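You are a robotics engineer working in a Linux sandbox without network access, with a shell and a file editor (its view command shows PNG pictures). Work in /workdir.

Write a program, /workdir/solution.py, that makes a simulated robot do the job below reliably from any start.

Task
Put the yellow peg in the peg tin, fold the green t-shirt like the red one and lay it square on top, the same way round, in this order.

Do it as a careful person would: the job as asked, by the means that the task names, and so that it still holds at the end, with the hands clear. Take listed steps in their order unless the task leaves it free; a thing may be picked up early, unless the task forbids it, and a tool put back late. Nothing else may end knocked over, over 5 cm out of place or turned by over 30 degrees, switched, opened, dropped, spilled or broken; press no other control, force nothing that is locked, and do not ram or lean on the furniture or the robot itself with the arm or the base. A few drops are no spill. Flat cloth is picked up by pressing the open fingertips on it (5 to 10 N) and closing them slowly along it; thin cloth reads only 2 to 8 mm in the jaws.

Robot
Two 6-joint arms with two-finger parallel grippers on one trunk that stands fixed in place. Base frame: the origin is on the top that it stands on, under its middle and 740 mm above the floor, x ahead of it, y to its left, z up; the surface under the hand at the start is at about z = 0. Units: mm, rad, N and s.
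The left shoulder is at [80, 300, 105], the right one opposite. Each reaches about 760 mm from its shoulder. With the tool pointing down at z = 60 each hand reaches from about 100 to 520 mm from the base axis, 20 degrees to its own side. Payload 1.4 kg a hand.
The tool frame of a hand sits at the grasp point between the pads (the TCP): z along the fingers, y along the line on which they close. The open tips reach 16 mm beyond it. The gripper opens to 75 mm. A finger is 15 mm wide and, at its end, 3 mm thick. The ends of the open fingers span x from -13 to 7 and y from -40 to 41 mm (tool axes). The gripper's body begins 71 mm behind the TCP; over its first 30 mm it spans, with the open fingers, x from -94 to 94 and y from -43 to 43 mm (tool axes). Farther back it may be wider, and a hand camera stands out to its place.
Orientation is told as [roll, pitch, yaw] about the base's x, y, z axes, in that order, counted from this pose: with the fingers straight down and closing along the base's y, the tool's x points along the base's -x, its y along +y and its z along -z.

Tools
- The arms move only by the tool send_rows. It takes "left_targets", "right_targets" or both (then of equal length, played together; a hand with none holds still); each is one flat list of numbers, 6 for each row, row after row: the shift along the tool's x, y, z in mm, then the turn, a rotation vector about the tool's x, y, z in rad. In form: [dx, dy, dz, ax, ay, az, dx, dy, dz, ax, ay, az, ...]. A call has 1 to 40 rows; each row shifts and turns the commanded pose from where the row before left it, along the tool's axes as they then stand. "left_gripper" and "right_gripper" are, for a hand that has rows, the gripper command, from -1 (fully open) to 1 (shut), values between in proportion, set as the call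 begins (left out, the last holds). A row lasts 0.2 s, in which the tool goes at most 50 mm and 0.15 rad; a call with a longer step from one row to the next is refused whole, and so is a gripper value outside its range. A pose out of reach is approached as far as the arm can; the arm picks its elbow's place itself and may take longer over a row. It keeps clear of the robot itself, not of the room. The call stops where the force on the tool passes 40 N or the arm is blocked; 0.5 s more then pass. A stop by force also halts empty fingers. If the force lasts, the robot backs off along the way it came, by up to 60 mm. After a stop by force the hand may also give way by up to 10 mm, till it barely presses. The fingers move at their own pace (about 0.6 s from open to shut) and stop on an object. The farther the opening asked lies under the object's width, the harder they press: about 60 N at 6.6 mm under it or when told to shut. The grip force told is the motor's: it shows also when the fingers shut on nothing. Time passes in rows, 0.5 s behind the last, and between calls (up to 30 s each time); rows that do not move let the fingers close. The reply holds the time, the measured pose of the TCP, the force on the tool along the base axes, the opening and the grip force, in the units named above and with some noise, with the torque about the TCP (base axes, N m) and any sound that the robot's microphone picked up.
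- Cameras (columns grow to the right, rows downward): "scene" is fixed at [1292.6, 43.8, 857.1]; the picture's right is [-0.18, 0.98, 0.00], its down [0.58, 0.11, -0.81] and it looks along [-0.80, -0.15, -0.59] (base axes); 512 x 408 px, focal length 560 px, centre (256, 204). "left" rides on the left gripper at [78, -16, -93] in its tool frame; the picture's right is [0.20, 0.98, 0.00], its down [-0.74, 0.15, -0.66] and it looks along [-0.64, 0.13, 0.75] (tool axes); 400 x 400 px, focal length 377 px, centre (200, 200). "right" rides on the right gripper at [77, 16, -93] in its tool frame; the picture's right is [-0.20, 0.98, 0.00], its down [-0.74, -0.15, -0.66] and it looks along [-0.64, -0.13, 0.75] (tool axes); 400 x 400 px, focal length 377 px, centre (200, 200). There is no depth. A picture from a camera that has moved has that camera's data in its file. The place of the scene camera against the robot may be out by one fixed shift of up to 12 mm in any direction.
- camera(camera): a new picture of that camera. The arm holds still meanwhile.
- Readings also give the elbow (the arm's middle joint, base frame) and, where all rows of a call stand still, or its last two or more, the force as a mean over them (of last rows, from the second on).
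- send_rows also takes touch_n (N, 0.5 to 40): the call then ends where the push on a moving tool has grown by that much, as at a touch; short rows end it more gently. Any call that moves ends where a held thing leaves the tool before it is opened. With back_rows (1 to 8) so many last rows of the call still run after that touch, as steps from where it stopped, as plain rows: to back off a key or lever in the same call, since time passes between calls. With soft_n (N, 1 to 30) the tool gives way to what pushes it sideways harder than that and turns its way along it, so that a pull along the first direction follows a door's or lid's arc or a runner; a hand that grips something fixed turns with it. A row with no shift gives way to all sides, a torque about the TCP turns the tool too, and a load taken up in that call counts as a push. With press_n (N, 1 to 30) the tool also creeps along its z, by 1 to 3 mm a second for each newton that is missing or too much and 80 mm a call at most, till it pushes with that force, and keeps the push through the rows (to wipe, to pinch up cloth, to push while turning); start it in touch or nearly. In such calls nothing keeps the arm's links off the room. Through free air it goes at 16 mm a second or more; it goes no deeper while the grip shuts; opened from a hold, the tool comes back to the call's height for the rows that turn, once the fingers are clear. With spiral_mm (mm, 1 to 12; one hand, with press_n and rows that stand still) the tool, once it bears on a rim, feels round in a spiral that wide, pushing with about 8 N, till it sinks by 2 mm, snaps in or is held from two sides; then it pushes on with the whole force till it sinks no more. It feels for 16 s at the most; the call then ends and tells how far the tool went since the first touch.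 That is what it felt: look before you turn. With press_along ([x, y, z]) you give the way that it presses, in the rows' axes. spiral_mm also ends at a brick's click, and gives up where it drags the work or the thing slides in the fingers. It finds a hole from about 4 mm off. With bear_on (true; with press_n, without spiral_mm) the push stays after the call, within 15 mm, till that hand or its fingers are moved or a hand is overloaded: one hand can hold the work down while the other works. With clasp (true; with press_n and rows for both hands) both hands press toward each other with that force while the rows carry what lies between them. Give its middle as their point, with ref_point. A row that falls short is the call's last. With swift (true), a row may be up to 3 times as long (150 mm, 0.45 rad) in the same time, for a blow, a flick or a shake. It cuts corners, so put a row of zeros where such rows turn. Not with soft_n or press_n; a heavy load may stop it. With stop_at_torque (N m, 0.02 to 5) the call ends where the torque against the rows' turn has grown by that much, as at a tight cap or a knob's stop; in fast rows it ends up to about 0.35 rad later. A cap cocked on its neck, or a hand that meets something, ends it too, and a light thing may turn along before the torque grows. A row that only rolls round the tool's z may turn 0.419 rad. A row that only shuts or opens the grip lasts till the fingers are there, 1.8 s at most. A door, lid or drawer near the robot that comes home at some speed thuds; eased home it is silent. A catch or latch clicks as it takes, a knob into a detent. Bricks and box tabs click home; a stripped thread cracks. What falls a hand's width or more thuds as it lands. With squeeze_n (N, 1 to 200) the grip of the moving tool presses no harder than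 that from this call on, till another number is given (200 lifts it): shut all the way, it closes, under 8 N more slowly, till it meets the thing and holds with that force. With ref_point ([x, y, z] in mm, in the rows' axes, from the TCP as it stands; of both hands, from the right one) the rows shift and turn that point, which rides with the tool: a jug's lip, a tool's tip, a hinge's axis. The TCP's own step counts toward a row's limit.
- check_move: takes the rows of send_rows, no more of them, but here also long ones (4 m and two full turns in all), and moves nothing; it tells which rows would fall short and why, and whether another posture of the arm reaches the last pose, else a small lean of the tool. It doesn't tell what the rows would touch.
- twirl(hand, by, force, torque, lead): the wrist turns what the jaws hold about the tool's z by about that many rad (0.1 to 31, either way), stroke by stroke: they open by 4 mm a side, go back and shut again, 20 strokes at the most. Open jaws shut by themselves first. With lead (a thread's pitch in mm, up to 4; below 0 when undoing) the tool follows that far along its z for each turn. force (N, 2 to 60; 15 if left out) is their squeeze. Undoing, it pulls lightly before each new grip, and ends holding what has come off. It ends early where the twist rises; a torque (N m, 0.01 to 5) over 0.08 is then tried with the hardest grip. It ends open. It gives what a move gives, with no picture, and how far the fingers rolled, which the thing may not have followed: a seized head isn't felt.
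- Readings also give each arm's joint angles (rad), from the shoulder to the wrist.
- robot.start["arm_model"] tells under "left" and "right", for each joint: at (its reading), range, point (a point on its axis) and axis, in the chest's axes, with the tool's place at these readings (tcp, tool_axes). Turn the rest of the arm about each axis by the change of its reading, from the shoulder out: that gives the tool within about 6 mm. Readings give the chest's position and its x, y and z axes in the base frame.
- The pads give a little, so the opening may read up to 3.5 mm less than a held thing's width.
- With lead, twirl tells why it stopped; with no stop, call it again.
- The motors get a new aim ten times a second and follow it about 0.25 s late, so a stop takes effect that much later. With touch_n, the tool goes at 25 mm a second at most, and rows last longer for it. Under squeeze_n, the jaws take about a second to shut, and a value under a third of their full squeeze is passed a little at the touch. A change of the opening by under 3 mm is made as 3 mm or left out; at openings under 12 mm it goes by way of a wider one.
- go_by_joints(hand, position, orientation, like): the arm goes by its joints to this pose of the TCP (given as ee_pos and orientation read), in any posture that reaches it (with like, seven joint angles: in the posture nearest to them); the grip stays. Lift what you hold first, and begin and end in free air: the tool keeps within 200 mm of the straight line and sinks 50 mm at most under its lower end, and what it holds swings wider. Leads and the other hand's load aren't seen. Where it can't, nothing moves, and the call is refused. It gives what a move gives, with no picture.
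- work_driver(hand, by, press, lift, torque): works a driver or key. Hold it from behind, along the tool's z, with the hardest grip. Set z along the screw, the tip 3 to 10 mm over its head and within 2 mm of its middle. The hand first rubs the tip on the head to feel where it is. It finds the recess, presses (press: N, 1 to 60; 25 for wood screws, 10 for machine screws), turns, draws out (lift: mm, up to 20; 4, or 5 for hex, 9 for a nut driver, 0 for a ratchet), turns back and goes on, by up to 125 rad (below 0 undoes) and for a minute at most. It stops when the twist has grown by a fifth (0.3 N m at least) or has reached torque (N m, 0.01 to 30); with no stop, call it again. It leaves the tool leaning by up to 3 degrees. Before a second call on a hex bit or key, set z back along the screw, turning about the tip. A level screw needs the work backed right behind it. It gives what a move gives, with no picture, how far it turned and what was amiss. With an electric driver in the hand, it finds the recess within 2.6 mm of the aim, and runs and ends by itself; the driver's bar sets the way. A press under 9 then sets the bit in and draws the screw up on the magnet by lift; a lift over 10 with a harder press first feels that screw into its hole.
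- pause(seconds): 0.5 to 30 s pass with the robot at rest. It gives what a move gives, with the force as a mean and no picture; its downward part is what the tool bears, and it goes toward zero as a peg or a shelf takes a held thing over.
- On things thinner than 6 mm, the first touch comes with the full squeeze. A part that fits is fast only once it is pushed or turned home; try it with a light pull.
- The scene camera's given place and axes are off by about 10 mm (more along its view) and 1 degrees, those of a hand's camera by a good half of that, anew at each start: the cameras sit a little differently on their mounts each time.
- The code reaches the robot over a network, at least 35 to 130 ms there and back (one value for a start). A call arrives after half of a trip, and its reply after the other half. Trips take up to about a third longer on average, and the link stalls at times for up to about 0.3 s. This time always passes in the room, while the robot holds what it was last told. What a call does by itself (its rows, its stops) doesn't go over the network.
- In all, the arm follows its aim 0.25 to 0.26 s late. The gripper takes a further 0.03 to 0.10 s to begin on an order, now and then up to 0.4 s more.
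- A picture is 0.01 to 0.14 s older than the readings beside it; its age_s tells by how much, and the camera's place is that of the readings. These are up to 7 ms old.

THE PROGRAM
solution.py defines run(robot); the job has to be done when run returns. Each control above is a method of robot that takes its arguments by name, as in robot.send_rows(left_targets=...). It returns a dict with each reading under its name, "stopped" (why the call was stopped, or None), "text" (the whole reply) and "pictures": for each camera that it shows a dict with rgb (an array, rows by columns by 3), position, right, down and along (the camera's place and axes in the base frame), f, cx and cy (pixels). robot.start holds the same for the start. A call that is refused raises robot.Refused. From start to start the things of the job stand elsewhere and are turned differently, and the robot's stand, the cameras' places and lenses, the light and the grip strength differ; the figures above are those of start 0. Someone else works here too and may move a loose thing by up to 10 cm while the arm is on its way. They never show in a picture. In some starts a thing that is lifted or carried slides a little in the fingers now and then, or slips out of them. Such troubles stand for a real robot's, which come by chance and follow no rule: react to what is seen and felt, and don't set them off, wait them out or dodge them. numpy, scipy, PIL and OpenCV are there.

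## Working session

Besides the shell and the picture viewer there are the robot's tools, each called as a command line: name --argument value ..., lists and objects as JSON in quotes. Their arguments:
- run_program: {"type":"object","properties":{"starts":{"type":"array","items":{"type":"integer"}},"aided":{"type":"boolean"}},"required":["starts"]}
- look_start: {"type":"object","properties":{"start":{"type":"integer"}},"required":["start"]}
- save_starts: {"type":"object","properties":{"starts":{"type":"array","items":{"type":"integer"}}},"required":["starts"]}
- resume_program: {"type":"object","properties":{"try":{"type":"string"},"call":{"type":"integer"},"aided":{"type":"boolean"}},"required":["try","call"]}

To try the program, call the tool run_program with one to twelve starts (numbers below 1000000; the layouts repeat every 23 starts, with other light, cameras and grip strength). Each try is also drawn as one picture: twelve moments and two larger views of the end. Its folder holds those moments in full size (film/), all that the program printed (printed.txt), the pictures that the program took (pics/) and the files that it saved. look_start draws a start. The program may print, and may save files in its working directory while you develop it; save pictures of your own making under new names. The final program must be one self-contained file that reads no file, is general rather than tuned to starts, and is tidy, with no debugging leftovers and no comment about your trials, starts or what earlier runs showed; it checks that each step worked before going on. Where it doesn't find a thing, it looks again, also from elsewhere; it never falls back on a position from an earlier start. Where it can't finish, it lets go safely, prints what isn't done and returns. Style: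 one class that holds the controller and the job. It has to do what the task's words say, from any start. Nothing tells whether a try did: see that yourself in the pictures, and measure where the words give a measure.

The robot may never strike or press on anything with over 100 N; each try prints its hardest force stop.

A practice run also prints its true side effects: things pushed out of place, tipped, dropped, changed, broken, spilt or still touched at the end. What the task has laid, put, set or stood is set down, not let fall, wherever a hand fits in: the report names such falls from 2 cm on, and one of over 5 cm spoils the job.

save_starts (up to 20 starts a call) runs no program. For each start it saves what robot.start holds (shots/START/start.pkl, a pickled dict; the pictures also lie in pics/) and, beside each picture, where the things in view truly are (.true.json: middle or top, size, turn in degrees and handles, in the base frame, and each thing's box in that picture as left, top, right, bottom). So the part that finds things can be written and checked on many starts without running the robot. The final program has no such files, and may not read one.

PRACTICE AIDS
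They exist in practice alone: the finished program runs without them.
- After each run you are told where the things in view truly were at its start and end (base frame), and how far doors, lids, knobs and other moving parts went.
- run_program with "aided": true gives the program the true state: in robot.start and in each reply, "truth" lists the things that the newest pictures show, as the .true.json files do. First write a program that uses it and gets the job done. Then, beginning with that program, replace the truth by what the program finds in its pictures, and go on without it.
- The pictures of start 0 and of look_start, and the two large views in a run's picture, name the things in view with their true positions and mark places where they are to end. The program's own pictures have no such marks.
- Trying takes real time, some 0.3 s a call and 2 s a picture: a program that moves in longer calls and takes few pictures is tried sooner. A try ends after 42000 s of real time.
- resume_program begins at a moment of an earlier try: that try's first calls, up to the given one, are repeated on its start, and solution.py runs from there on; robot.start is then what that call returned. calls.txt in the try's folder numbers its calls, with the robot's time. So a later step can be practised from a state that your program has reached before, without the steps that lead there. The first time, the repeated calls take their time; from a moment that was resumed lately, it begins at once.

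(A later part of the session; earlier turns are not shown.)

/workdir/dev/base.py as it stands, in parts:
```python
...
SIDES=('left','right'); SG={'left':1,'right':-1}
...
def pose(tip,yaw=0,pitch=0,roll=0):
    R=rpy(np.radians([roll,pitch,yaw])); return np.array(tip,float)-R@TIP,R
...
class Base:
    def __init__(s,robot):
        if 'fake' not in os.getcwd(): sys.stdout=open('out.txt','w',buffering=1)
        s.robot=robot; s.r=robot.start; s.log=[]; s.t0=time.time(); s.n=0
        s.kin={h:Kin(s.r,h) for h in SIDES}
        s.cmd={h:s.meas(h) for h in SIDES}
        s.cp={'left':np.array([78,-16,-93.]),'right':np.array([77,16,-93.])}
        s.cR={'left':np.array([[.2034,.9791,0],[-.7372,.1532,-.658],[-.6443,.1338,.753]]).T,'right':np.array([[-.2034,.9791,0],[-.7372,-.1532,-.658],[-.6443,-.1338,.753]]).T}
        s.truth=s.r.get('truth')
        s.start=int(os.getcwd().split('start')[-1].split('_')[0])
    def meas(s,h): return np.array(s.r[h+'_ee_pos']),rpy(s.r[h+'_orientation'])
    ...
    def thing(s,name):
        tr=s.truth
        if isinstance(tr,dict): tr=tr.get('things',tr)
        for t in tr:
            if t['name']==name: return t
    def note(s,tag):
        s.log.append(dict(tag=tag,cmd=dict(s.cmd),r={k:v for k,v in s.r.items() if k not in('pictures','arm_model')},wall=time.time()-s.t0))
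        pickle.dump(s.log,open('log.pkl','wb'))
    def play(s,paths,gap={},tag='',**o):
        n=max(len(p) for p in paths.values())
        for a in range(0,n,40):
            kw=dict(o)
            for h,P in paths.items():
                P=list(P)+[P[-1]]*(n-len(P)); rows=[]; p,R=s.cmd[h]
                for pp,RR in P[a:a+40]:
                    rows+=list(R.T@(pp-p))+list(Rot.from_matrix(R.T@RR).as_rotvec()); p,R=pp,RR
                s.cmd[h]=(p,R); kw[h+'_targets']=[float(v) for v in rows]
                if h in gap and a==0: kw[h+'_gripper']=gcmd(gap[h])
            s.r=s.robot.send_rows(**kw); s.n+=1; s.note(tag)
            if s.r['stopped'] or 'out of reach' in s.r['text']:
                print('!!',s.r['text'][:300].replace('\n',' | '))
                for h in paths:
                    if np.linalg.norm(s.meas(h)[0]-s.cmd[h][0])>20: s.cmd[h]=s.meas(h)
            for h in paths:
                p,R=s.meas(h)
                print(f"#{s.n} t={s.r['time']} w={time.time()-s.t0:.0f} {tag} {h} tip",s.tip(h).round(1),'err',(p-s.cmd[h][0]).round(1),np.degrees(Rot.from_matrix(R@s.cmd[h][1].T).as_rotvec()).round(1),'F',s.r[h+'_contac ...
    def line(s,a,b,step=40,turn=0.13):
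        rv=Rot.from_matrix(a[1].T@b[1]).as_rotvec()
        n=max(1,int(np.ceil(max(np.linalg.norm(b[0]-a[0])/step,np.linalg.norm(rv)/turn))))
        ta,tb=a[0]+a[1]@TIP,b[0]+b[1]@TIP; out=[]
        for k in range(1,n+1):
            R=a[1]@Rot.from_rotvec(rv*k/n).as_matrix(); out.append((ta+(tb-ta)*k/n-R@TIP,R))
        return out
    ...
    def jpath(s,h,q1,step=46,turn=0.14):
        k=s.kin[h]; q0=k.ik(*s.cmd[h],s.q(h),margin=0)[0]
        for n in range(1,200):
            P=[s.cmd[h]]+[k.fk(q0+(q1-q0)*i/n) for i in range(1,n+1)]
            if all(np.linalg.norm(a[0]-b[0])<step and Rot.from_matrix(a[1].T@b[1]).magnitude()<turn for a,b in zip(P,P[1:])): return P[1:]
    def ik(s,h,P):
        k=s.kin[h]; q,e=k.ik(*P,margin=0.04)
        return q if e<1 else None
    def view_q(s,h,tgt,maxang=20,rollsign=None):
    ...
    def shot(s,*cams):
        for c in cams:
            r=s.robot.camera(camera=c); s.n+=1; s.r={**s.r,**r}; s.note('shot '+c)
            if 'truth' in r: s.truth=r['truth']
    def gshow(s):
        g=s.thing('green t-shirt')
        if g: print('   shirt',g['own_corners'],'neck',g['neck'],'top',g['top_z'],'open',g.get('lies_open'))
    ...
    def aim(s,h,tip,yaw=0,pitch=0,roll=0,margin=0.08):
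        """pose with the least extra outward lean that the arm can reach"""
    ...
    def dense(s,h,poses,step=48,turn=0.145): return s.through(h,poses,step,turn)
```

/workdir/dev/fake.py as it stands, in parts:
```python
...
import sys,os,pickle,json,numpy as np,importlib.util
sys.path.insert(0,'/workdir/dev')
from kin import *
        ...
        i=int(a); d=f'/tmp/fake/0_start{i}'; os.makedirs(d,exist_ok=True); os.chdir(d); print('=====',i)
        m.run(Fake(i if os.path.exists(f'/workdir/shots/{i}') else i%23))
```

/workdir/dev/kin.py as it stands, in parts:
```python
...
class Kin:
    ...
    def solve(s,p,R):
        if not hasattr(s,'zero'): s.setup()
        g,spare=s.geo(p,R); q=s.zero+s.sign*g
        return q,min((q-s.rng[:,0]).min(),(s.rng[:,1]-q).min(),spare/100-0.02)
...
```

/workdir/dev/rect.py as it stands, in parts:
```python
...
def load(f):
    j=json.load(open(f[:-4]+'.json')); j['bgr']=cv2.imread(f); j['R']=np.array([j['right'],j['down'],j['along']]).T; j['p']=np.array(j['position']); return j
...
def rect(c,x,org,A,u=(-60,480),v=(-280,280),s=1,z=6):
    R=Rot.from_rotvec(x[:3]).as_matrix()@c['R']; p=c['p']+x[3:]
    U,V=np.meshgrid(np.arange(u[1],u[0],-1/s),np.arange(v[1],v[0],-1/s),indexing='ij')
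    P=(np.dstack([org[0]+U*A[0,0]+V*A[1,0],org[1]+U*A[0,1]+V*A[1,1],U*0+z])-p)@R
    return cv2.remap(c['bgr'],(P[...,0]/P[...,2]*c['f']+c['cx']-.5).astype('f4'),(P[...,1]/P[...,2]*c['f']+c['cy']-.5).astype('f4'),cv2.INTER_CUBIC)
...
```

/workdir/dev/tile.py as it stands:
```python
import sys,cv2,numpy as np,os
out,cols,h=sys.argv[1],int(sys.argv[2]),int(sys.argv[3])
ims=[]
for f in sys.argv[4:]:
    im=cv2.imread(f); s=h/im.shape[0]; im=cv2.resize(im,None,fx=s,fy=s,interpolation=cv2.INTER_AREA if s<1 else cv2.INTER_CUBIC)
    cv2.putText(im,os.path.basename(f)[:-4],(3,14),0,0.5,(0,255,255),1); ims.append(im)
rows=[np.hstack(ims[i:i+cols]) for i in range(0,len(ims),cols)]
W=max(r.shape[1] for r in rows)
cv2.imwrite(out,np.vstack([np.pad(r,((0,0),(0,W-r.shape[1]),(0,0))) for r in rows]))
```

View /workdir/view/t.png

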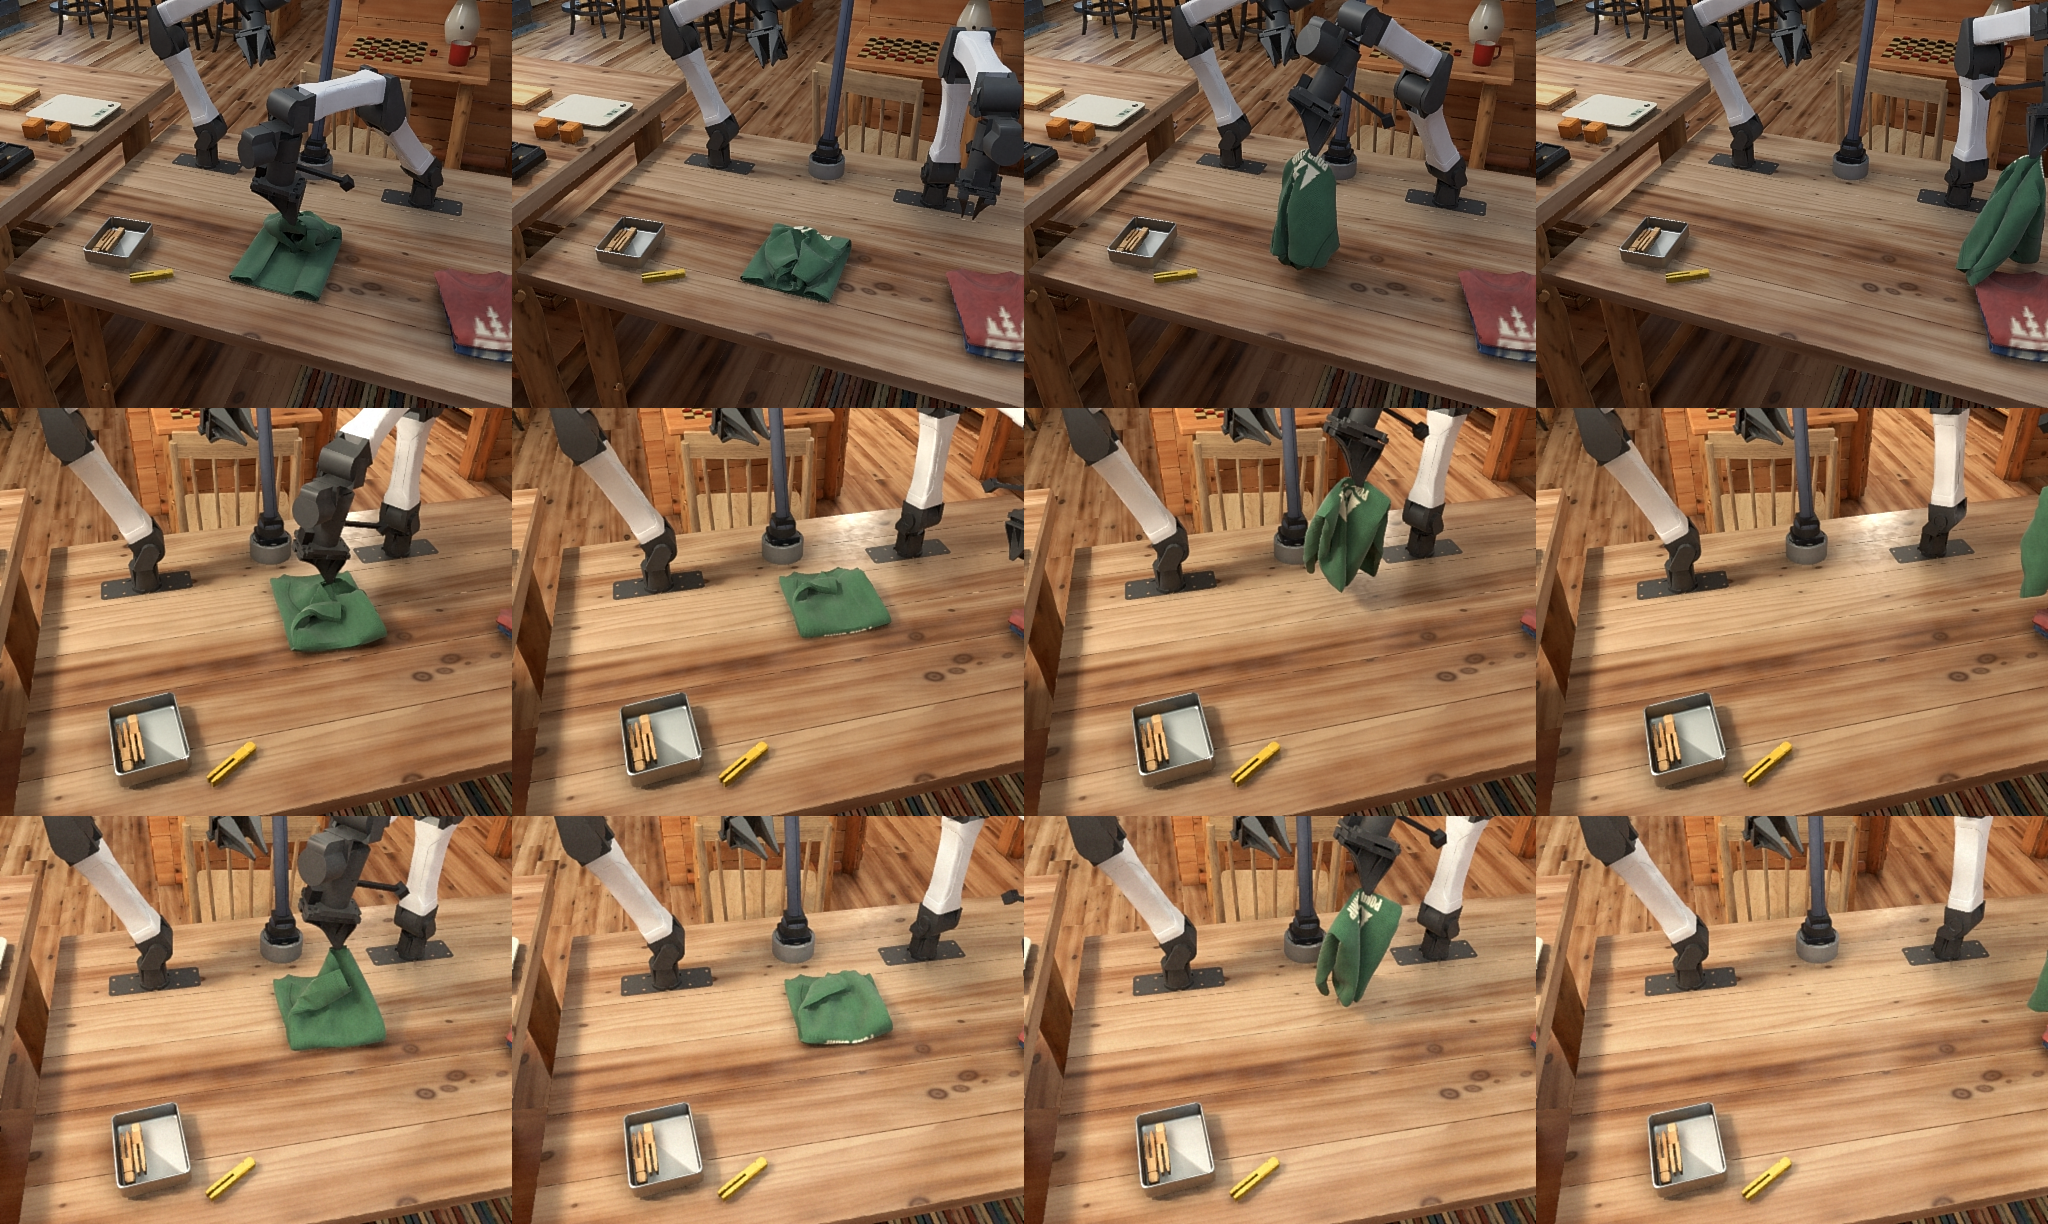

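```bash
cd /workdir; cat > dev/strip.py <<'E'
"""rectified look at the strip: python3 dev/strip.py cam index runs..."""
import sys; sys.path.insert(0,'/workdir/dev')
from rect import *
cam,idx=sys.argv[1],int(sys.argv[2]); ims=[]
for d in sys.argv[3:]:
    f=sorted(glob.glob(d+f'/pics/*{cam}.png'))[idx]; c=load(f)
    im=rect(c,np.zeros(6),np.array([93,54.]),np.eye(2),u=(-40,500),v=(-135,135))
    cv2.putText(im,d.split('start')[1],(5,20),0,.6,(0,255,255),2); ims.append(im)
while len(ims)%6: ims.append(ims[0]*0)
cv2.imwrite('/workdir/view/t.png',np.vstack([np.hstack(ims[i:i+6]) for i in range(0,len(ims),6)]))
E
S="3 26 49 72 95 118 141 164 187 210 233 256"; python3 dev/strip.py left 4 $(for s in $S; do echo runs/010_start$s; done); for s in $S; do echo $s $(grep -E 'close|arc' runs/010_start$s/out.txt | head -4 | sed -E 's/.*tip (\[[^]]*\]).*gap (.*)/\1 \2/') $(grep shirt runs/010_start$s/out.txt | sed -n 3p); done; cat runs/010_start26/calls.txt | cut -c1-100 | head -30
```

```text
3 [236.8 274.2 7.8] 1.6 [214.3 35.9 31.7] 1.6 [ 228.7 -157.7 2.8] 2.2 [219.4 69.5 16.7] 2.2 shirt [[523.0, 110.0, 11.0], [513.0, -31.0, 6.0], [193.0, 80.0, 43.0], [232.0, 83.0, 15.0]] neck [96.0, 50.0, 2.0] top 43.0 open 0.55
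26 [240. 274.5 5.3] 1.6 [212.2 39.7 26.6] 1.6 [ 227. -154.6 2.6] 2.2 [215.2 73.3 19.1] 2.2 shirt [[523.0, 90.0, 8.0], [519.0, 2.0, 8.0], [182.0, 76.0, 43.0], [221.0, 74.0, 7.0]] neck [95.0, 53.0, 2.0] top 45.0 open 0.55
49 [239.3 270.9 4.5] 3.4 [210.7 43.9 16.2] 3.4 [ 222.4 -143.9 2.4] 3.4 [213.1 72.5 18.1] 3.4 shirt [[515.0, 104.0, 8.0], [510.0, -7.0, 7.0], [172.0, 109.0, 26.0], [184.0, 73.0, 12.0]] neck [91.0, 58.0, 2.0] top 31.0 open 0.52
72 [241. 276.8 16.2] 0.0 [241. 276.8 16.1] 0.0 [ 226.7 -168.8 2.7] 2.1 [214.5 60.2 18.2] 1.9 shirt [[527.0, 206.0, 2.0], [522.0, -12.0, 7.0], [195.0, 65.0, 35.0], [183.0, 295.0, 2.0]] neck [95.0, 43.0, 2.0] top 35.0 open 0.81
95 [240.2 271. 4.5] 2.2 [215. 36.3 23.7] 2.2 [ 226. -153.6 2.7] 2.2 [217.8 76.1 19.3] 2.0 shirt [[522.0, 122.0, 7.0], [517.0, -14.0, 8.0], [192.0, 85.0, 38.0], [192.0, 22.0, 18.0]] neck [95.0, 54.0, 2.0] top 38.0 open 0.54
118 [240.9 275.1 4.7] 1.9 [213.5 37.1 27.6] 1.9 [ 221.8 -151.7 2.6] 2.1 [215.2 77.7 16.7] 2.1 shirt [[518.0, 114.0, 7.0], [513.0, -25.0, 6.0], [191.0, 66.0, 37.0], [185.0, 30.0, 19.0]] neck [94.0, 57.0, 2.0] top 37.0 open 0.53
141 [238.1 274.6 6. ] 2.1 [210.3 40.7 29.6] 2.1 [ 229.4 -159.2 2.5] 2.1 [217.6 65. 20.3] 2.1 shirt [[520.0, 95.0, 8.0], [516.0, -22.0, 7.0], [178.0, 74.0, 30.0], [185.0, 22.0, 14.0]] neck [96.0, 47.0, 2.0] top 30.0 open 0.55
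164 [238.8 272.9 4.9] 2.6 [209.6 35.3 22.6] 2.6 [ 224.6 -154.5 2.4] 2.3 [215.8 77.9 16.9] 2.3 shirt [[520.0, 76.0, 8.0], [516.0, 8.0, 8.0], [185.0, 96.0, 32.0], [179.0, 29.0, 21.0]] neck [94.0, 56.0, 2.0] top 32.0 open 0.51
187 [240.1 273.8 4.6] 3.4 [212. 44.3 15.5] 3.2 [ 220. -137.6 2.4] 3.2 [214.1 82.4 21.1] 3.2 shirt [[519.0, 91.0, 8.0], [509.0, 1.0, 7.0], [179.0, 120.0, 26.0], [178.0, 28.0, 21.0]] neck [91.0, 63.0, 2.0] top 26.0 open 0.51
210 [239. 276.3 19.9] 0.0 [238.9 276.3 19.9] 0.0 [ 228.1 -168.3 2.9] 2.0 [214.2 60.8 17.9] 2.0 shirt [[527.0, 204.0, 2.0], [517.0, -27.0, 7.0], [190.0, 105.0, 28.0], [184.0, 294.0, 2.0]] neck [95.0, 43.0, 2.0] top 29.0 open 0.78
233 [240.6 271.9 4.7] 2.2 [214.2 35.3 27.1] 1.9 [ 224. -152.1 2.4] 2.2 [217.9 79.1 19.4] 1.9 shirt [[524.0, 102.0, 8.0], [512.0, -25.0, 7.0], [192.0, 100.0, 35.0], [193.0, 33.0, 18.0]] neck [94.0, 58.0, 2.0] top 35.0 open 0.53
256 [239.2 274.9 5.1] 1.7 [214.7 36.7 30.9] 1.7 [ 229.6 -161.4 2.7] 1.9 [216.5 66.9 18.3] 1.9 shirt [[523.0, 128.0, 7.0], [514.0, -33.0, 6.0], [195.0, 45.0, 38.0], [217.0, 68.0, 7.0]] neck [96.0, 46.0, 2.0] top 38.0 open 0.57
1 6.1 s send_rows
2 6.2 s camera
3 8.7 s send_rows
4 8.8 s camera
5 11.2 s send_rows
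6 12.9 s send_rows
7 13.0 s camera
8 14.8 s send_rows
9 17.9 s send_rows
10 18.0 s camera
11 23.6 s send_rows
12 27.1 s send_rows
13 27.2 s camera
14 29.4 s send_rows
15 29.5 s camera
16 31.1 s send_rows
17 32.8 s send_rows
18 32.9 s camera
19 34.8 s send_rows
20 38.6 s send_rows
21 38.7 s camera
22 42.2 s send_rows
23 47.9 s send_rows
24 48.0 s camera
25 51.8 s send_rows
26 51.9 s camera
27 58.1 s send_rows
28 61.0 s send_rows
29 61.1 s camera
30 61.2 s camera
```

View /workdir/view/t.png

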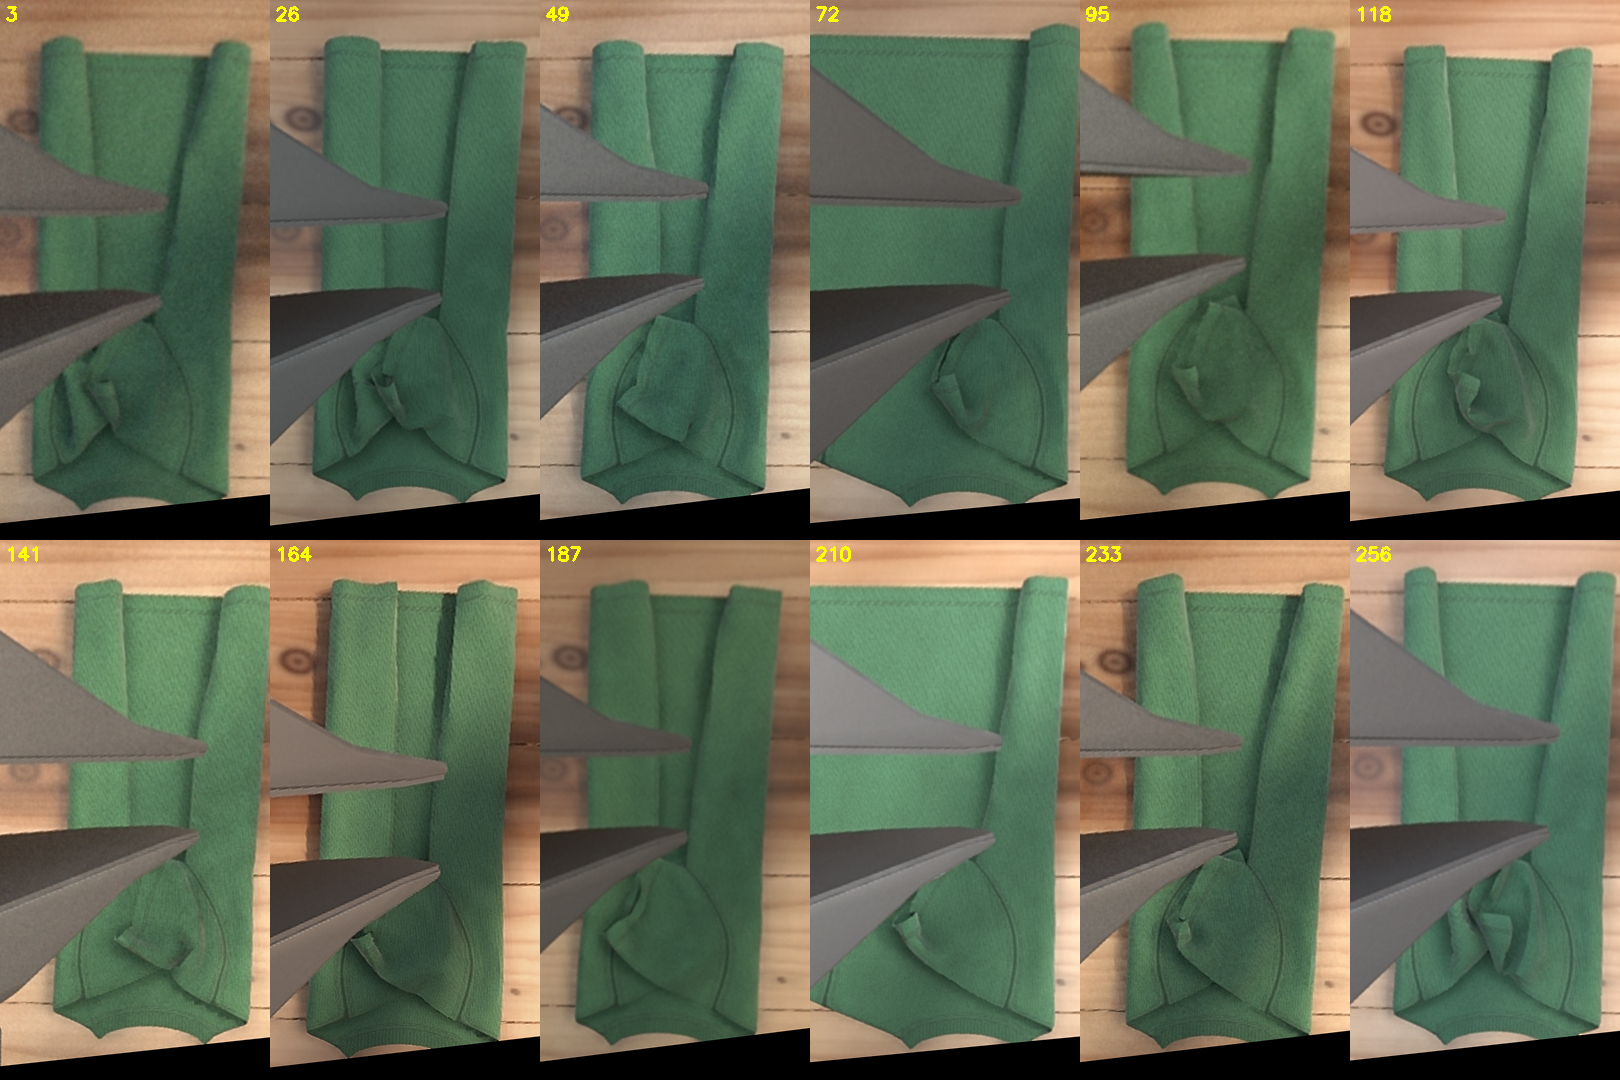

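```bash
cd /workdir; cat runs/010_start187/calls.txt | sed -n 18,26p; grep -n 'tag\|#2[0-5]' runs/010_start187/out.txt | cut -c1-150
python3 - <<'E'
p='dev/base.py'; t=open(p).read()
t=t.replace("def __init__(s,robot):","def __init__(s,robot,src=None):")
t=t.replace("s.kin={h:Kin(s.r,h) for h in SIDES}\n        s.cmd={h:s.meas(h) for h in SIDES}",
"""s.kin={h:Kin(s.r if 'arm_model' in s.r and not src else pickle.load(open('/workdir/shots/3/start.pkl','rb')),h) for h in SIDES}
        if src:
            e=[e for e in pickle.load(open('/workdir/runs/'+src[0]+'/log.pkl','rb')) if e.get('n')==src[1]] or [pickle.load(open('/workdir/runs/'+src[0]+'/log.pkl','rb'))[src[1]-1]]
            s.r={**e[0]['r'],**s.r}; s.n=src[1]
        s.cmd={h:s.meas(h) for h in SIDES}
        for i in range(1000):
            try: os.mkdir(f'/tmp/variant/{i}'); s.variant=i; break
            except FileExistsError: pass
            except FileNotFoundError: s.variant=0; break
        print('variant',s.variant,time.strftime('%X'))""")
t=t.replace("s.log.append(dict(tag=tag,","s.log.append(dict(n=s.n,tag=tag,")
t=t.replace("s.r['text'][:300].replace('\\n',' | '))","s.r['stopped'],[l for l in s.r['text'].split('\\n') if 'reach' in l])")
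t=t.replace("if np.linalg.norm(s.meas(h)[0]-s.cmd[h][0])>20: s.cmd[h]=s.meas(h)","if np.linalg.norm(s.meas(h)[0]-s.cmd[h][0])>25: s.cmd[h]=s.meas(h)")
t=t.replace("s.start=int(os.getcwd().split('start')[-1].split('_')[0])","s.start=int(__import__('re').search(r'start(\\d+)',os.getcwd()).group(1))")
t+='''    def sync(s,*hs):
        for h in hs: s.cmd[h]=s.meas(h)
    def both(s,f,ts,step=48,turn=0.145):
        """paths of equal length for both hands through f(h,t)"""
        out={h:[] for h in SIDES}; a=dict(s.cmd)
        for t in ts:
            b={h:f(h,t) for h in SIDES}; n=max(len(s.line(a[h],b[h],step,turn)) for h in SIDES)
            for h in SIDES:
                rv=Rot.from_matrix(a[h][1].T@b[h][1]).as_rotvec()
                out[h]+=[(a[h][0]+(b[h][0]-a[h][0])*k/n,a[h][1]@Rot.from_rotvec(rv*k/n).as_matrix()) for k in range(1,n+1)]
            a=b
        return out
    def goto(s,h,P,gap=None,tag='go'):
        s.play({h:s.jpath(h,s.kin[h].solve(*P)[0])},{} if gap is None else {h:gap},tag)
'''
open(p,'w').write(t)
E
cat > solution.py <<'E'
import sys; sys.path.insert(0,'/workdir/dev')
from base import *
def arc(a,b,peak,n=12,z0=14,z1=16):
    a,b=np.array(a,float),np.array(b,float); out=[]
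    for t in np.linspace(0,np.pi,n+1)[1:]:
        w=(1-np.cos(t))/2; p=a+(b-a)*w; z=z0+(z1-z0)*w
        out.append((p[0],p[1],z+(peak-z)*np.sin(t),w))
    return out
class J(Base):
    def reframe(s):
        g=s.thing('green t-shirt'); s.o=np.array(g['neck'][:2]); c=np.array(g['own_corners'])[:2,:2].mean(0)-s.o; a=np.arctan2(c[1],c[0])
        s.e=np.array([np.cos(a),np.sin(a)]); s.nv=np.array([-s.e[1],s.e[0]]); s.yaw=np.degrees(a); print('frame',s.o,round(s.yaw,1))
    def top(s,at,gap=0):
        s.play({'left':s.jpath('left',s.ik('left',pose([300,330,130],0,-15)))},tag='away')
        s.play({'right':s.jpath('right',s.view_q('right',at,48,-1))},{'right':75},tag='view'); s.shot('right','scene'); s.gshow()
    def slide(s,d):
        U={'left':350,'right':110}; Y={'left':-20,'right':60}
        P=lambda h,t:s.aim(h,s.W(U[h],0,t[1])+np.r_[d,0]*t[0],Y[h],-10)
        s.play({h:s.jpath(h,s.ik(h,P(h,(0,70)))) for h in SIDES},{h:30 for h in SIDES},'over'); s.sync(*SIDES)
        s.play(s.both(P,[(0,20),(0,-4)],15),tag='press')
        s.play(s.both(P,[(1,-4)],20),tag='slide')
        s.play(s.both(P,[(1,20),(1,80)],30),tag='up'); s.shot('scene'); s.gshow()
    def cross(s,peak,n,v=68,a=12,b=410,op=46):
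        P=lambda h,t:s.aim(h,s.W(t[0],SG[h]*t[1],t[2]),s.yaw-90*SG[h],-18)
        s.play({h:s.jpath(h,s.ik(h,P(h,(a+60,v+90,70)))) for h in SIDES},{h:op for h in SIDES},'over'); s.sync(*SIDES)
        s.play(s.both(P,[(a,v,50),(a,v,14),(a,v,-8)],20),tag='press'); s.shot('left','right')
        s.play(s.both(P,[(a,v,-8.2-.2*i) for i in range(4)]),{h:0 for h in SIDES},'close')
        W=[(a,v,16)]+[w[:3] for w in arc((a,v),(b,v),peak,n=n,z1=22)]
        if n<9: s.play(s.both(P,W,145,.44),tag='arc',swift=True)
        else:
            s.play(s.both(P,W[:n*2//3+1]),tag='arc'); s.shot('scene')
            s.play(s.both(P,W[n*2//3+1:]),tag='arc')
        s.shot('scene','left')
        s.play(s.both(P,[(b+3,v,22),(b+9,v,22),(b+25,v,23),(b+40,v,33),(b+45,v,70),(b,v+90,90)]),{h:20 for h in SIDES},'release')
    def turn(s,c,c1,y0,y1,z=0):
        h='left'; P=lambda w,z:s.aim(h,np.r_[c+(c1-c)*w,z],y0+(y1-y0)*w,0)
        s.goto(h,P(0,70),75); s.sync(h)
        s.play({h:s.dense(h,[P(0,30),P(0,z)],15)},tag='press')
        for ws in np.linspace(0,1,25)[1:].reshape(2,-1):
            s.play({h:s.dense(h,[P(w,z) for w in ws])},tag='turn'); s.shot('right'); s.gshow()
        s.play({h:s.dense(h,[P(1,30),P(1,90)],30)},tag='up')
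    def go(s):
        s.shot('scene'); s.reframe(); k=s.variant
        s.slide(np.array([50.,-25])); s.reframe()
        s.cross(*[(90,15),(150,15),(110,6)][k])
        s.top(s.W(320,0,0))
        c=np.array(s.thing('green t-shirt')['centre'][:2]); print(s.thing('green t-shirt'))
        s.turn(c,np.array([350.,170]),-125,55,z=[0,-6,4][k]); s.top(np.array([350.,170,0]))
def run(robot): J(robot,('010_start187',22)).go()
E
sed -i "s/^        m.run(Fake/        m.run(Fake/" dev/fake.py; rm -rf /tmp/variant; python3 dev/fake.py 3 | cut -c1-120; mkdir /tmp/variant
```

```text
18 36.9 s camera
19 38.8 s send_rows
20 42.6 s send_rows
21 42.6 s camera
22 46.0 s send_rows
23 51.6 s send_rows
24 51.6 s camera
25 55.4 s send_rows
26 55.5 s camera
16:#20 t=42.6 w=1216 away right tip [ 329.9 -379.9  131.2] err [0.  0.2 1.2] [-0.4  0.6 -0.4] F [4.5, -1.8, 3.7] gap 18.2 
19:#22 t=46.0 w=1227 down left tip [301.1 327.1 134.3] err [ 0.9 -2.8  4.2] [-0.4 -0.7  0.2] F [0.8, 0.0, 1.9] gap 18.4 
20:#23 t=51.6 w=1244 view right tip [221.6 -95.6 366.5] err [-0.1  0.9 -3.2] [ 0.2  0.5 -0.4] F [2.0, -0.9, -4.3] gap 18.2 
21:#25 t=55.4 w=1281 approach left tip [100.3  61.8  10. ] err [-0.7 -0.6 18. ] [-0.6  0.   0.4] F [-0.8, -1.4, 17.0] gap 40.1 
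===== 3
variant 0 17:37:05
frame [93. 54.] -1.6
#24 t=2.6 w=0 over left tip [442.9  43.9  70. ] err [0. 0. 0.] [ 0. -0.  0.] F [0.7, -0.5, 0.2] gap 30.0 
#24 t=2.6 w=0 over right tip [202.9  50.8  70. ] err [-0. -0.  0.] [0. 0. 0.] F [-0.5, 1.4, 0.5] gap 30.0 
#25 t=4.4 w=0 press left tip [442.9  43.9  -4. ] err [-0.  0. -0.] [-0. -0. -0.] F [0.7, -0.5, 0.2] gap 30.0 
#25 t=4.4 w=0 press right tip [203.   50.8  -4. ] err [-0. -0.  0.] [ 0. -0. -0.] F [-0.5, 1.4, 0.5] gap 30.0 
#26 t=5.6 w=0 slide left tip [492.9  18.9  -4. ] err [ 0. -0.  0.] [ 0. -0.  0.] F [0.7, -0.5, 0.2] gap 30.0 
#26 t=5.6 w=0 slide right tip [253.   25.8  -4. ] err [0. 0. 0.] [-0.  0.  0.] F [-0.5, 1.4, 0.5] gap 30.0 
#27 t=6.8 w=0 up left tip [492.9  18.9  80. ] err [0. 0. 0.] [ 0. -0.  0.] F [0.7, -0.5, 0.2] gap 30.0 
#27 t=6.8 w=0 up right tip [253.   25.8  80. ] err [0. 0. 0.] [-0.  0.  0.] F [-0.5, 1.4, 0.5] gap 30.0 
   shirt [[532.0, 208.0, 2.0], [523.0, -125.0, 2.0], [174.0, -201.0, 3.0], [189.0, 303.0, 2.0]] neck [93.0, 54.0, 2.0] t
frame [93. 54.] -1.6
#29 t=9.4 w=0 over left tip [169.5 209.8  69.9] err [ 0. -0. -0.] [-0. -0. -0.] F [0.7, -0.5, 0.2] gap 46.0 
#29 t=9.4 w=0 over right tip [ 160.5 -106.    70. ] err [ 0.  0. -0.] [-0.  0.  0.] F [-0.5, 1.4, 0.5] gap 46.0 
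#30 t=12.0 w=0 press left tip [106.9 121.7  -8. ] err [-0.  0.  0.] [-0.  0.  0.] F [0.7, -0.5, 0.2] gap 46.0 
#30 t=12.0 w=0 press right tip [103.  -14.3  -8. ] err [-0. -0.  0.] [ 0. -0. -0.] F [-0.5, 1.4, 0.5] gap 46.0 
#33 t=13.4 w=0 close left tip [106.9 121.7  -8.8] err [-0.  0.  0.] [-0.  0.  0.] F [0.7, -0.5, 0.2] gap 4 
#33 t=13.4 w=0 close right tip [103.  -14.3  -8.8] err [-0. -0.  0.] [ 0. -0. -0.] F [-0.5, 1.4, 0.5] gap 4 
#34 t=16.2 w=0 arc left tip [405.3 113.1  80.7] err [0. 0. 0.] [-0.  0. -0.] F [0.7, -0.5, 0.2] gap 4 
#34 t=16.2 w=0 arc right tip [401.4 -22.9  80.7] err [0. 0. 0.] [-0.  0.  0.] F [-0.5, 1.4, 0.5] gap 4 
#36 t=17.8 w=0 arc left tip [504.8 110.2  22. ] err [0. 0. 0.] [-0.  0. -0.] F [0.7, -0.5, 0.2] gap 4 
#36 t=17.8 w=0 arc right tip [500.9 -25.7  22.1] err [0.  0.  0.1] [-0.  0.  0.] F [-0.5, 1.4, 0.5] gap 4 
#39 t=20.0 w=0 release left tip [507.4 200.2  90. ] err [0. 0. 0.] [ 0.  0. -0.] F [0.7, -0.5, 0.2] gap 20.0 
#39 t=20.0 w=0 release right tip [ 498.3 -115.7   90.1] err [0.  0.  0.1] [-0.  0.  0.] F [-0.5, 1.4, 0.5] gap 20.0 
#40 t=23.0 w=0 away left tip [300. 330. 130.] err [-0.  0.  0.] [0. 0. 0.] F [0.7, -0.5, 0.2] gap 20.0 
#41 t=26.6 w=0 view right tip [ 262.6 -130.7  379.1] err [-0.1  0.1 -0. ] [ 0.  0. -0.] F [-0.5, 1.4, 0.5] gap 75.0 
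   shirt [[532.0, 208.0, 2.0], [523.0, -125.0, 2.0], [174.0, -201.0, 3.0], [189.0, 303.0, 2.0]] neck [93.0, 54.0, 2.0] t
{'name': 'green t-shirt', 'centre': [296.0, 48.0, 2.0], 'corners': [[174.0, -201.0, 3.0], [523.0, -125.0, 2.0], [532.0, 
#44 t=30.4 w=0 go left tip [296.  48.  70.] err [-0.  0.  0.] [0. 0. 0.] F [0.7, -0.5, 0.2] gap 75.0 
#45 t=32.0 w=0 press left tip [296.  48.   0.] err [-0.  0.  0.] [0. 0. 0.] F [0.7, -0.5, 0.2] gap 75.0 
#46 t=35.0 w=0 turn left tip [323. 109.   0.] err [-0.  0.  0.] [-0. -0.  0.] F [0.7, -0.5, 0.2] gap 75.0 
   shirt [[532.0, 208.0, 2.0], [523.0, -125.0, 2.0], [174.0, -201.0, 3.0], [189.0, 303.0, 2.0]] neck [93.0, 54.0, 2.0] t
#48 t=38.0 w=0 turn left tip [350. 170.  -0.] err [-0.  0. -0.] [ 0. -0.  0.] F [0.7, -0.5, 0.2] gap 75.0 
   shirt [[532.0, 208.0, 2.0], [523.0, -125.0, 2.0], [174.0, -201.0, 3.0], [189.0, 303.0, 2.0]] neck [93.0, 54.0, 2.0] t
#50 t=39.2 w=0 up left tip [350. 170.  90.] err [-0.  0. -0.] [ 0. -0.  0.] F [0.7, -0.5, 0.2] gap 75.0 
#51 t=41.4 w=0 away left tip [300. 330. 130.] err [ 0.  0. -0.] [ 0. -0.  0.] F [0.7, -0.5, 0.2] gap 75.0 
#52 t=42.4 w=0 view right tip [217.2 -76.3 404.9] err [-0.1  0.1 -0. ] [ 0.  0. -0.] F [-0.5, 1.4, 0.5] gap 75.0 
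   shirt [[532.0, 208.0, 2.0], [523.0, -125.0, 2.0], [174.0, -201.0, 3.0], [189.0, 303.0, 2.0]] neck [93.0, 54.0, 2.0] t
```

resume_program --try "010_start187" --call 22 --aided true

```text
start 187: the program ran to its end; ended at 86 s after 32 calls; force stops 0; side effects: none; picture: runs/011_start187/film.png
truly, at the start (base frame, mm): yellow peg middle [563.0, -205.0, 8.0], turned -58.0 degrees; camp tin top [492.0, -324.0, 4.0], turned 95.0 degrees; green t-shirt middle [296.0, 48.0, 2.0], its own corners (two of the hem, then the upper outer ends) [[532.0, 208.0, 2.0], [523.0, -125.0, 2.0], [174.0, -201.0, 3.0], [189.0, 303.0, 2.0]], the middle of its top edge [93.0, 54.0, 2.0], 100% lying open; dolly peg middle [487.0, -343.0, 12.0], turned 5.0 degrees; peg tin middle [492.0, -324.0, 18.0], turned 95.0 degrees; dolly peg middle [501.0, -361.0, 12.0], turned -175.0 degrees; folded red t-shirt middle [444.0, 461.0, 31.0], turned 104.0 degrees; folded blue t-shirt middle [442.0, 463.0, 10.0], turned 102.0 degrees; battery charger middle [440.0, -680.0, 150.0], turned -90.0 degrees
truly, at the end (base frame, mm): yellow peg middle [563.0, -205.0, 8.0], turned -58.0 degrees; camp tin top [492.0, -324.0, 4.0], turned 95.0 degrees; green t-shirt middle [375.0, 160.0, 9.0], its own corners (two of the hem, then the upper outer ends) [[233.0, 327.0, 13.0], [317.0, 355.0, 7.0], [380.0, 55.0, 24.0], [462.0, 96.0, 19.0]], the middle of its top edge [468.0, -2.0, 2.0], 45% lying open; folded red t-shirt middle [444.0, 461.0, 31.0], turned 104.0 degrees; folded blue t-shirt middle [442.0, 463.0, 10.0], turned 102.0 degrees
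```

```bash
cd /workdir; d=$(ls -dt runs/* | head -1); echo $d; cut -c1-170 $d/out.txt; cat $d/printed.txt | tail
```

```text
runs/011_start187
variant 0 17:46:25
frame [91. 63.] -2.3
!! None ['right hand out of reach, approached as far as the arm can: row 12 (row 12: the arm would meet the other arm; short by 7.0 mm and 0.017 rad)']
#24 t=49.0 w=7 over left tip [439.6  52.6  67.7] err [-1.   3.8 -2.4] [-0.4  0.2 -0.2] F [-3.7, 3.9, -2.2] gap 30.2 
#24 t=49.0 w=7 over right tip [240.2  25.6  80.7] err [0. 0. 0.] [0. 0. 0.] F [-3.1, -5.0, -2.6] gap 30.2 
!! None ['left hand out of reach, approached as far as the arm can: row 1 (row 1: the arm would meet the other arm; short by 9.0 mm and 0.0 rad)', 'right hand out of reac
#25 t=49.8 w=8 press left tip [439.6  52.6  67.7] err [0. 0. 0.] [0. 0. 0.] F [-4.8, 3.4, -1.8] gap 30.2 
#25 t=49.8 w=8 press right tip [239.   26.3  80.7] err [0. 0. 0.] [0. 0. 0.] F [-1.3, -3.4, -1.2] gap 30.2 
!! None ['left hand out of reach, approached as far as the arm can: row 1 (row 1: the arm would meet the other arm; short by 12.0 mm and 0.0 rad)']
#26 t=50.5 w=11 slide left tip [442.4  50.7  64.4] err [0. 0. 0.] [0. 0. 0.] F [-6.9, 4.2, -3.2] gap 30.2 
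#26 t=50.5 w=11 slide right tip [243.8  32.1  69.1] err [0. 0. 0.] [0. 0. 0.] F [2.3, 3.1, 2.1] gap 30.2 
!! None ['left hand out of reach, approached as far as the arm can: row 2 (row 2: the arm would meet the other arm; short by 15.0 mm and 0.017 rad)']
#27 t=51.5 w=13 up left tip [460.4  40.6  42.6] err [0. 0. 0.] [0. 0. 0.] F [-9.0, 5.6, -2.7] gap 30.2 
#27 t=51.5 w=13 up right tip [249.6  32.2  34.3] err [0. 0. 0.] [0. 0. 0.] F [1.0, 1.0, 0.8] gap 30.2 
   shirt [[519.0, 91.0, 8.0], [509.0, 1.0, 7.0], [179.0, 120.0, 26.0], [178.0, 28.0, 21.0]] neck [91.0, 63.0, 2.0] top 26.0 open 0.51
frame [91. 63.] -2.3
#29 t=54.1 w=25 over left tip [172.8 214.1  69.1] err [ 3.4 -4.  -0.8] [ 0.9 -0.1  0.4] F [-0.3, -2.2, 0.3] gap 46.3 
#29 t=54.1 w=25 over right tip [156.9 -98.3  67.2] err [ 0.3 -0.4 -2.7] [-0.8 -0.1 -0.1] F [2.5, 2.3, 1.4] gap 46.3 
!! None ["left hand out of reach, approached as far as the arm can: row 4 (row 4: the arm would meet the robot's body; short by 15.0 mm and 0.0 rad)"]
#30 t=55.5 w=29 press left tip [135.2 169.4  58.9] err [0. 0. 0.] [0. 0. 0.] F [0.7, 1.4, 2.0] gap 46.3 
#30 t=55.5 w=29 press right tip [117.6 -44.2  54.8] err [0. 0. 0.] [0. 0. 0.] F [0.8, -3.8, -1.7] gap 46.3 
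!! None ["left hand out of reach, approached as far as the arm can: row 1 (row 1: the arm would meet the robot's body; short by 39.0 mm and 0.0 rad)"]
#33 t=56.9 w=34 close left tip [135.  169.5  58.5] err [0. 0. 0.] [0. 0. 0.] F [1.1, 0.1, 1.5] gap 0.0 
#33 t=56.9 w=34 close right tip [109.1 -18.6  29. ] err [0. 0. 0.] [0. 0. 0.] F [0.8, 0.4, 2.5] gap 0.0 
!! None ["left hand out of reach, approached as far as the arm can: row 1 (row 1: the arm would meet the robot's body; short by 33.0 mm and 0.0 rad)"]
#34 t=57.6 w=42 arc left tip [135.  169.5  58.5] err [0. 0. 0.] [0. 0. 0.] F [0.8, -0.5, 1.5] gap 0.0 
#34 t=57.6 w=42 arc right tip [104.2 -12.6  19.7] err [0. 0. 0.] [0. 0. 0.] F [0.6, -1.9, 1.6] gap 0.0 
#36 t=60.5 w=68 arc left tip [501.7 115.5  20.5] err [-1.8  0.9 -1.4] [ 0.5 -0.4  0.1] F [-11.3, 2.8, 0.9] gap 0.0 
#36 t=60.5 w=68 arc right tip [499.7 -20.7  33.1] err [ 1.5  0.7 11.1] [-0.2 -1.  -0.4] F [-3.2, -1.2, 0.5] gap 0.0 
#39 t=62.8 w=101 release left tip [511.9 206.2  80.1] err [ 4.9  1.6 -9.8] [0.6 0.1 0.5] F [10.5, -2.2, 2.5] gap 20.0 
#39 t=62.8 w=101 release right tip [ 496.  -108.6   84.5] err [ 1.6  2.8 -5.5] [-0.4 -0.4 -0.2] F [3.4, 2.3, 0.9] gap 20.0 
#40 t=65.8 w=108 away left tip [300.2 329.5 125.5] err [ 0.3 -0.3 -4.5] [-0.4  0.4 -0.6] F [4.5, 0.5, 2.7] gap 20.0 
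#41 t=69.6 w=116 view right tip [ 260.5 -124.5  379.6] err [-0.6  3.6 -0.6] [ 0.6  0.2 -0.4] F [1.1, -0.6, 2.5] gap 74.9 
   shirt [[519.0, 91.0, 8.0], [509.0, 1.0, 7.0], [179.0, 120.0, 26.0], [178.0, 28.0, 21.0]] neck [91.0, 63.0, 2.0] top 26.0 open 0.51
{'name': 'green t-shirt', 'centre': [287.0, 59.0, 7.0], 'corners': [[102.0, 154.0, 5.0], [94.0, -24.0, 12.0], [513.0, -35.0, 14.0], [517.0, 145.0, 3.0]], 'top_z': 26.0, '
#44 t=73.4 w=125 go left tip [288.3  62.1  66.4] err [ 1.3  3.3 -3.6] [-0.3  0.   1. ] F [-4.3, 6.2, -2.0] gap 75.1 
#45 t=75.1 w=141 press left tip [289.   56.4   7.5] err [ 2.  -2.6  7.5] [-0.4 -0.2 -0.5] F [1.5, -2.3, 5.5] gap 75.1 
#46 t=78.0 w=218 turn left tip [311.2 113.7   5.5] err [-6.9 -0.8  5.5] [ 0.4  0.9 -2.2] F [-5.4, 3.0, 2.2] gap 75.1 
   shirt [[452.0, 281.0, 12.0], [499.0, 212.0, 7.0], [210.0, 64.0, 23.0], [270.0, -3.0, 19.0]] neck [177.0, -35.0, 2.0] top 30.0 open 0.46
#48 t=81.1 w=317 turn left tip [350.4 158.6   6.2] err [  0.4 -10.9   6.3] [-1.6  0.3 -2.2] F [0.2, -2.0, 3.6] gap 74.9 
   shirt [[233.0, 327.0, 13.0], [318.0, 355.0, 7.0], [381.0, 57.0, 24.0], [462.0, 96.0, 19.0]] neck [467.0, -2.0, 2.0] top 38.0 open 0.44
#50 t=82.3 w=347 up left tip [348.5 165.4  82.5] err [-1.3 -4.6 -7.5] [ 0.3  0.9 -1.4] F [1.2, -0.2, -2.5] gap 75.1 
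#51 t=84.4 w=354 away left tip [304.5 328.  132.1] err [ 4.6 -2.1  2.2] [ 0.7  0.6 -0.6] F [1.4, -0.5, 0.4] gap 75.1 
#52 t=85.6 w=358 view right tip [215.3 -73.1 401.7] err [-2.   3.4 -3.2] [-0.4 -0.  -0.3] F [0.3, 1.0, 0.3] gap 74.9 
   shirt [[233.0, 327.0, 13.0], [317.0, 355.0, 7.0], [380.0, 55.0, 24.0], [462.0, 96.0, 19.0]] neck [468.0, -2.0, 2.0] top 38.0 open 0.45
```

```bash
cd /workdir; ls runs/011_start187/pics/*.png; python3 dev/tile.py view/t.png 4 400 $(ls runs/011_start187/pics/*right.png | tail -4)
```

```text
runs/011_start187/pics/031_scene.png
runs/011_start187/pics/037_scene.png
runs/011_start187/pics/040_left.png
runs/011_start187/pics/041_right.png
runs/011_start187/pics/045_scene.png
runs/011_start187/pics/047_scene.png
runs/011_start187/pics/048_left.png
runs/011_start187/pics/053_right.png
runs/011_start187/pics/054_scene.png
runs/011_start187/pics/059_right.png
runs/011_start187/pics/062_right.png
runs/011_start187/pics/066_right.png
runs/011_start187/pics/067_scene.png
```

View /workdir/view/t.png

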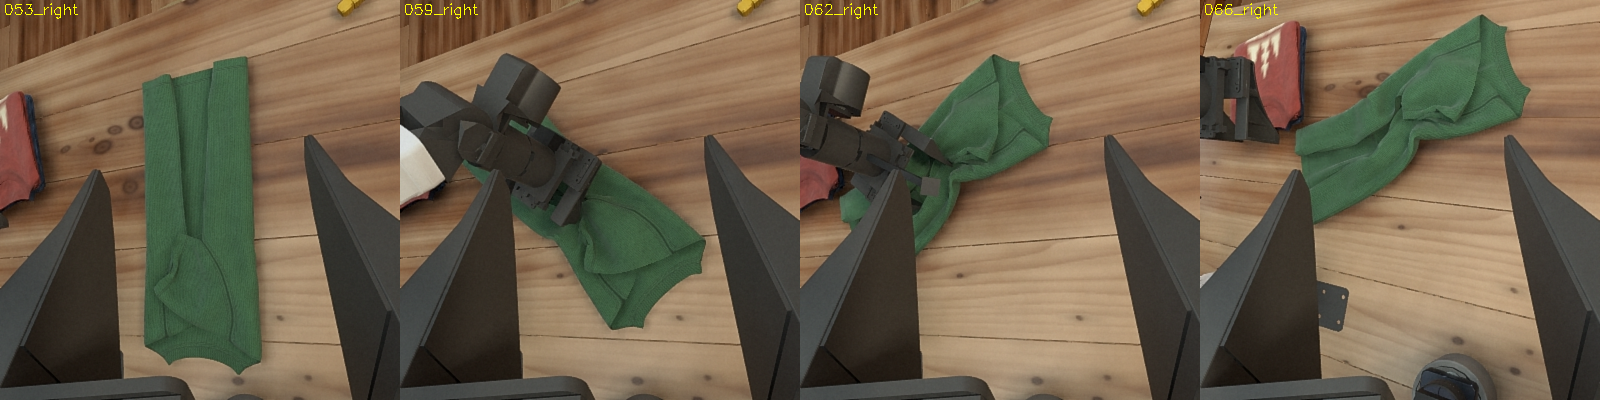

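```bash
cd /workdir; python3 - <<'E'
t=open('solution.py').read()
a=t.index("    def slide"); b=t.index("    def cross")
t=t[:a]+'''    def slide(s,d):
        h='left'; P=lambda w,z:s.aim(h,s.W(340,0,z)+np.r_[d,0]*w,0,0)
        s.goto(h,P(0,70),75); s.sync(h)
        s.play({h:s.dense(h,[P(0,20),P(0,-8)],15)},tag='press')
        s.play({h:s.dense(h,[P(1,-8)],20)+[P(1,-8)]+s.line(P(1,-8),P(1,80),30)},tag='slide'); s.shot('scene'); s.gshow()
'''+t[b:]
t=t.replace("(a+60,v+90,70)","(a+70,v+30,70)").replace("s.slide(np.array([50.,-25]))","s.slide(np.array([60.,-8]))")
t=t.replace("s.play({h:s.jpath(h,s.ik(h,P(h,(a+70,v+30,70)))) for h in SIDES},{h:op for h in SIDES},'over'); s.sync(*SIDES)",
"for h in SIDES: s.goto(h,P(h,(a+70,v+30,70)),op)\n        s.sync(*SIDES)")
open('solution.py','w').write(t)
E
rm -rf /tmp/variant; python3 dev/fake.py 3 | grep -v '^#' | cut -c1-120; mkdir /tmp/variant
```

```text
===== 3
variant 0 17:53:30
frame [93. 54.] -1.6
   shirt [[532.0, 208.0, 2.0], [523.0, -125.0, 2.0], [174.0, -201.0, 3.0], [189.0, 303.0, 2.0]] neck [93.0, 54.0, 2.0] t
frame [93. 54.] -1.6
   shirt [[532.0, 208.0, 2.0], [523.0, -125.0, 2.0], [174.0, -201.0, 3.0], [189.0, 303.0, 2.0]] neck [93.0, 54.0, 2.0] t
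{'name': 'green t-shirt', 'centre': [296.0, 48.0, 2.0], 'corners': [[174.0, -201.0, 3.0], [523.0, -125.0, 2.0], [532.0, 
   shirt [[532.0, 208.0, 2.0], [523.0, -125.0, 2.0], [174.0, -201.0, 3.0], [189.0, 303.0, 2.0]] neck [93.0, 54.0, 2.0] t
   shirt [[532.0, 208.0, 2.0], [523.0, -125.0, 2.0], [174.0, -201.0, 3.0], [189.0, 303.0, 2.0]] neck [93.0, 54.0, 2.0] t
   shirt [[532.0, 208.0, 2.0], [523.0, -125.0, 2.0], [174.0, -201.0, 3.0], [189.0, 303.0, 2.0]] neck [93.0, 54.0, 2.0] t
```

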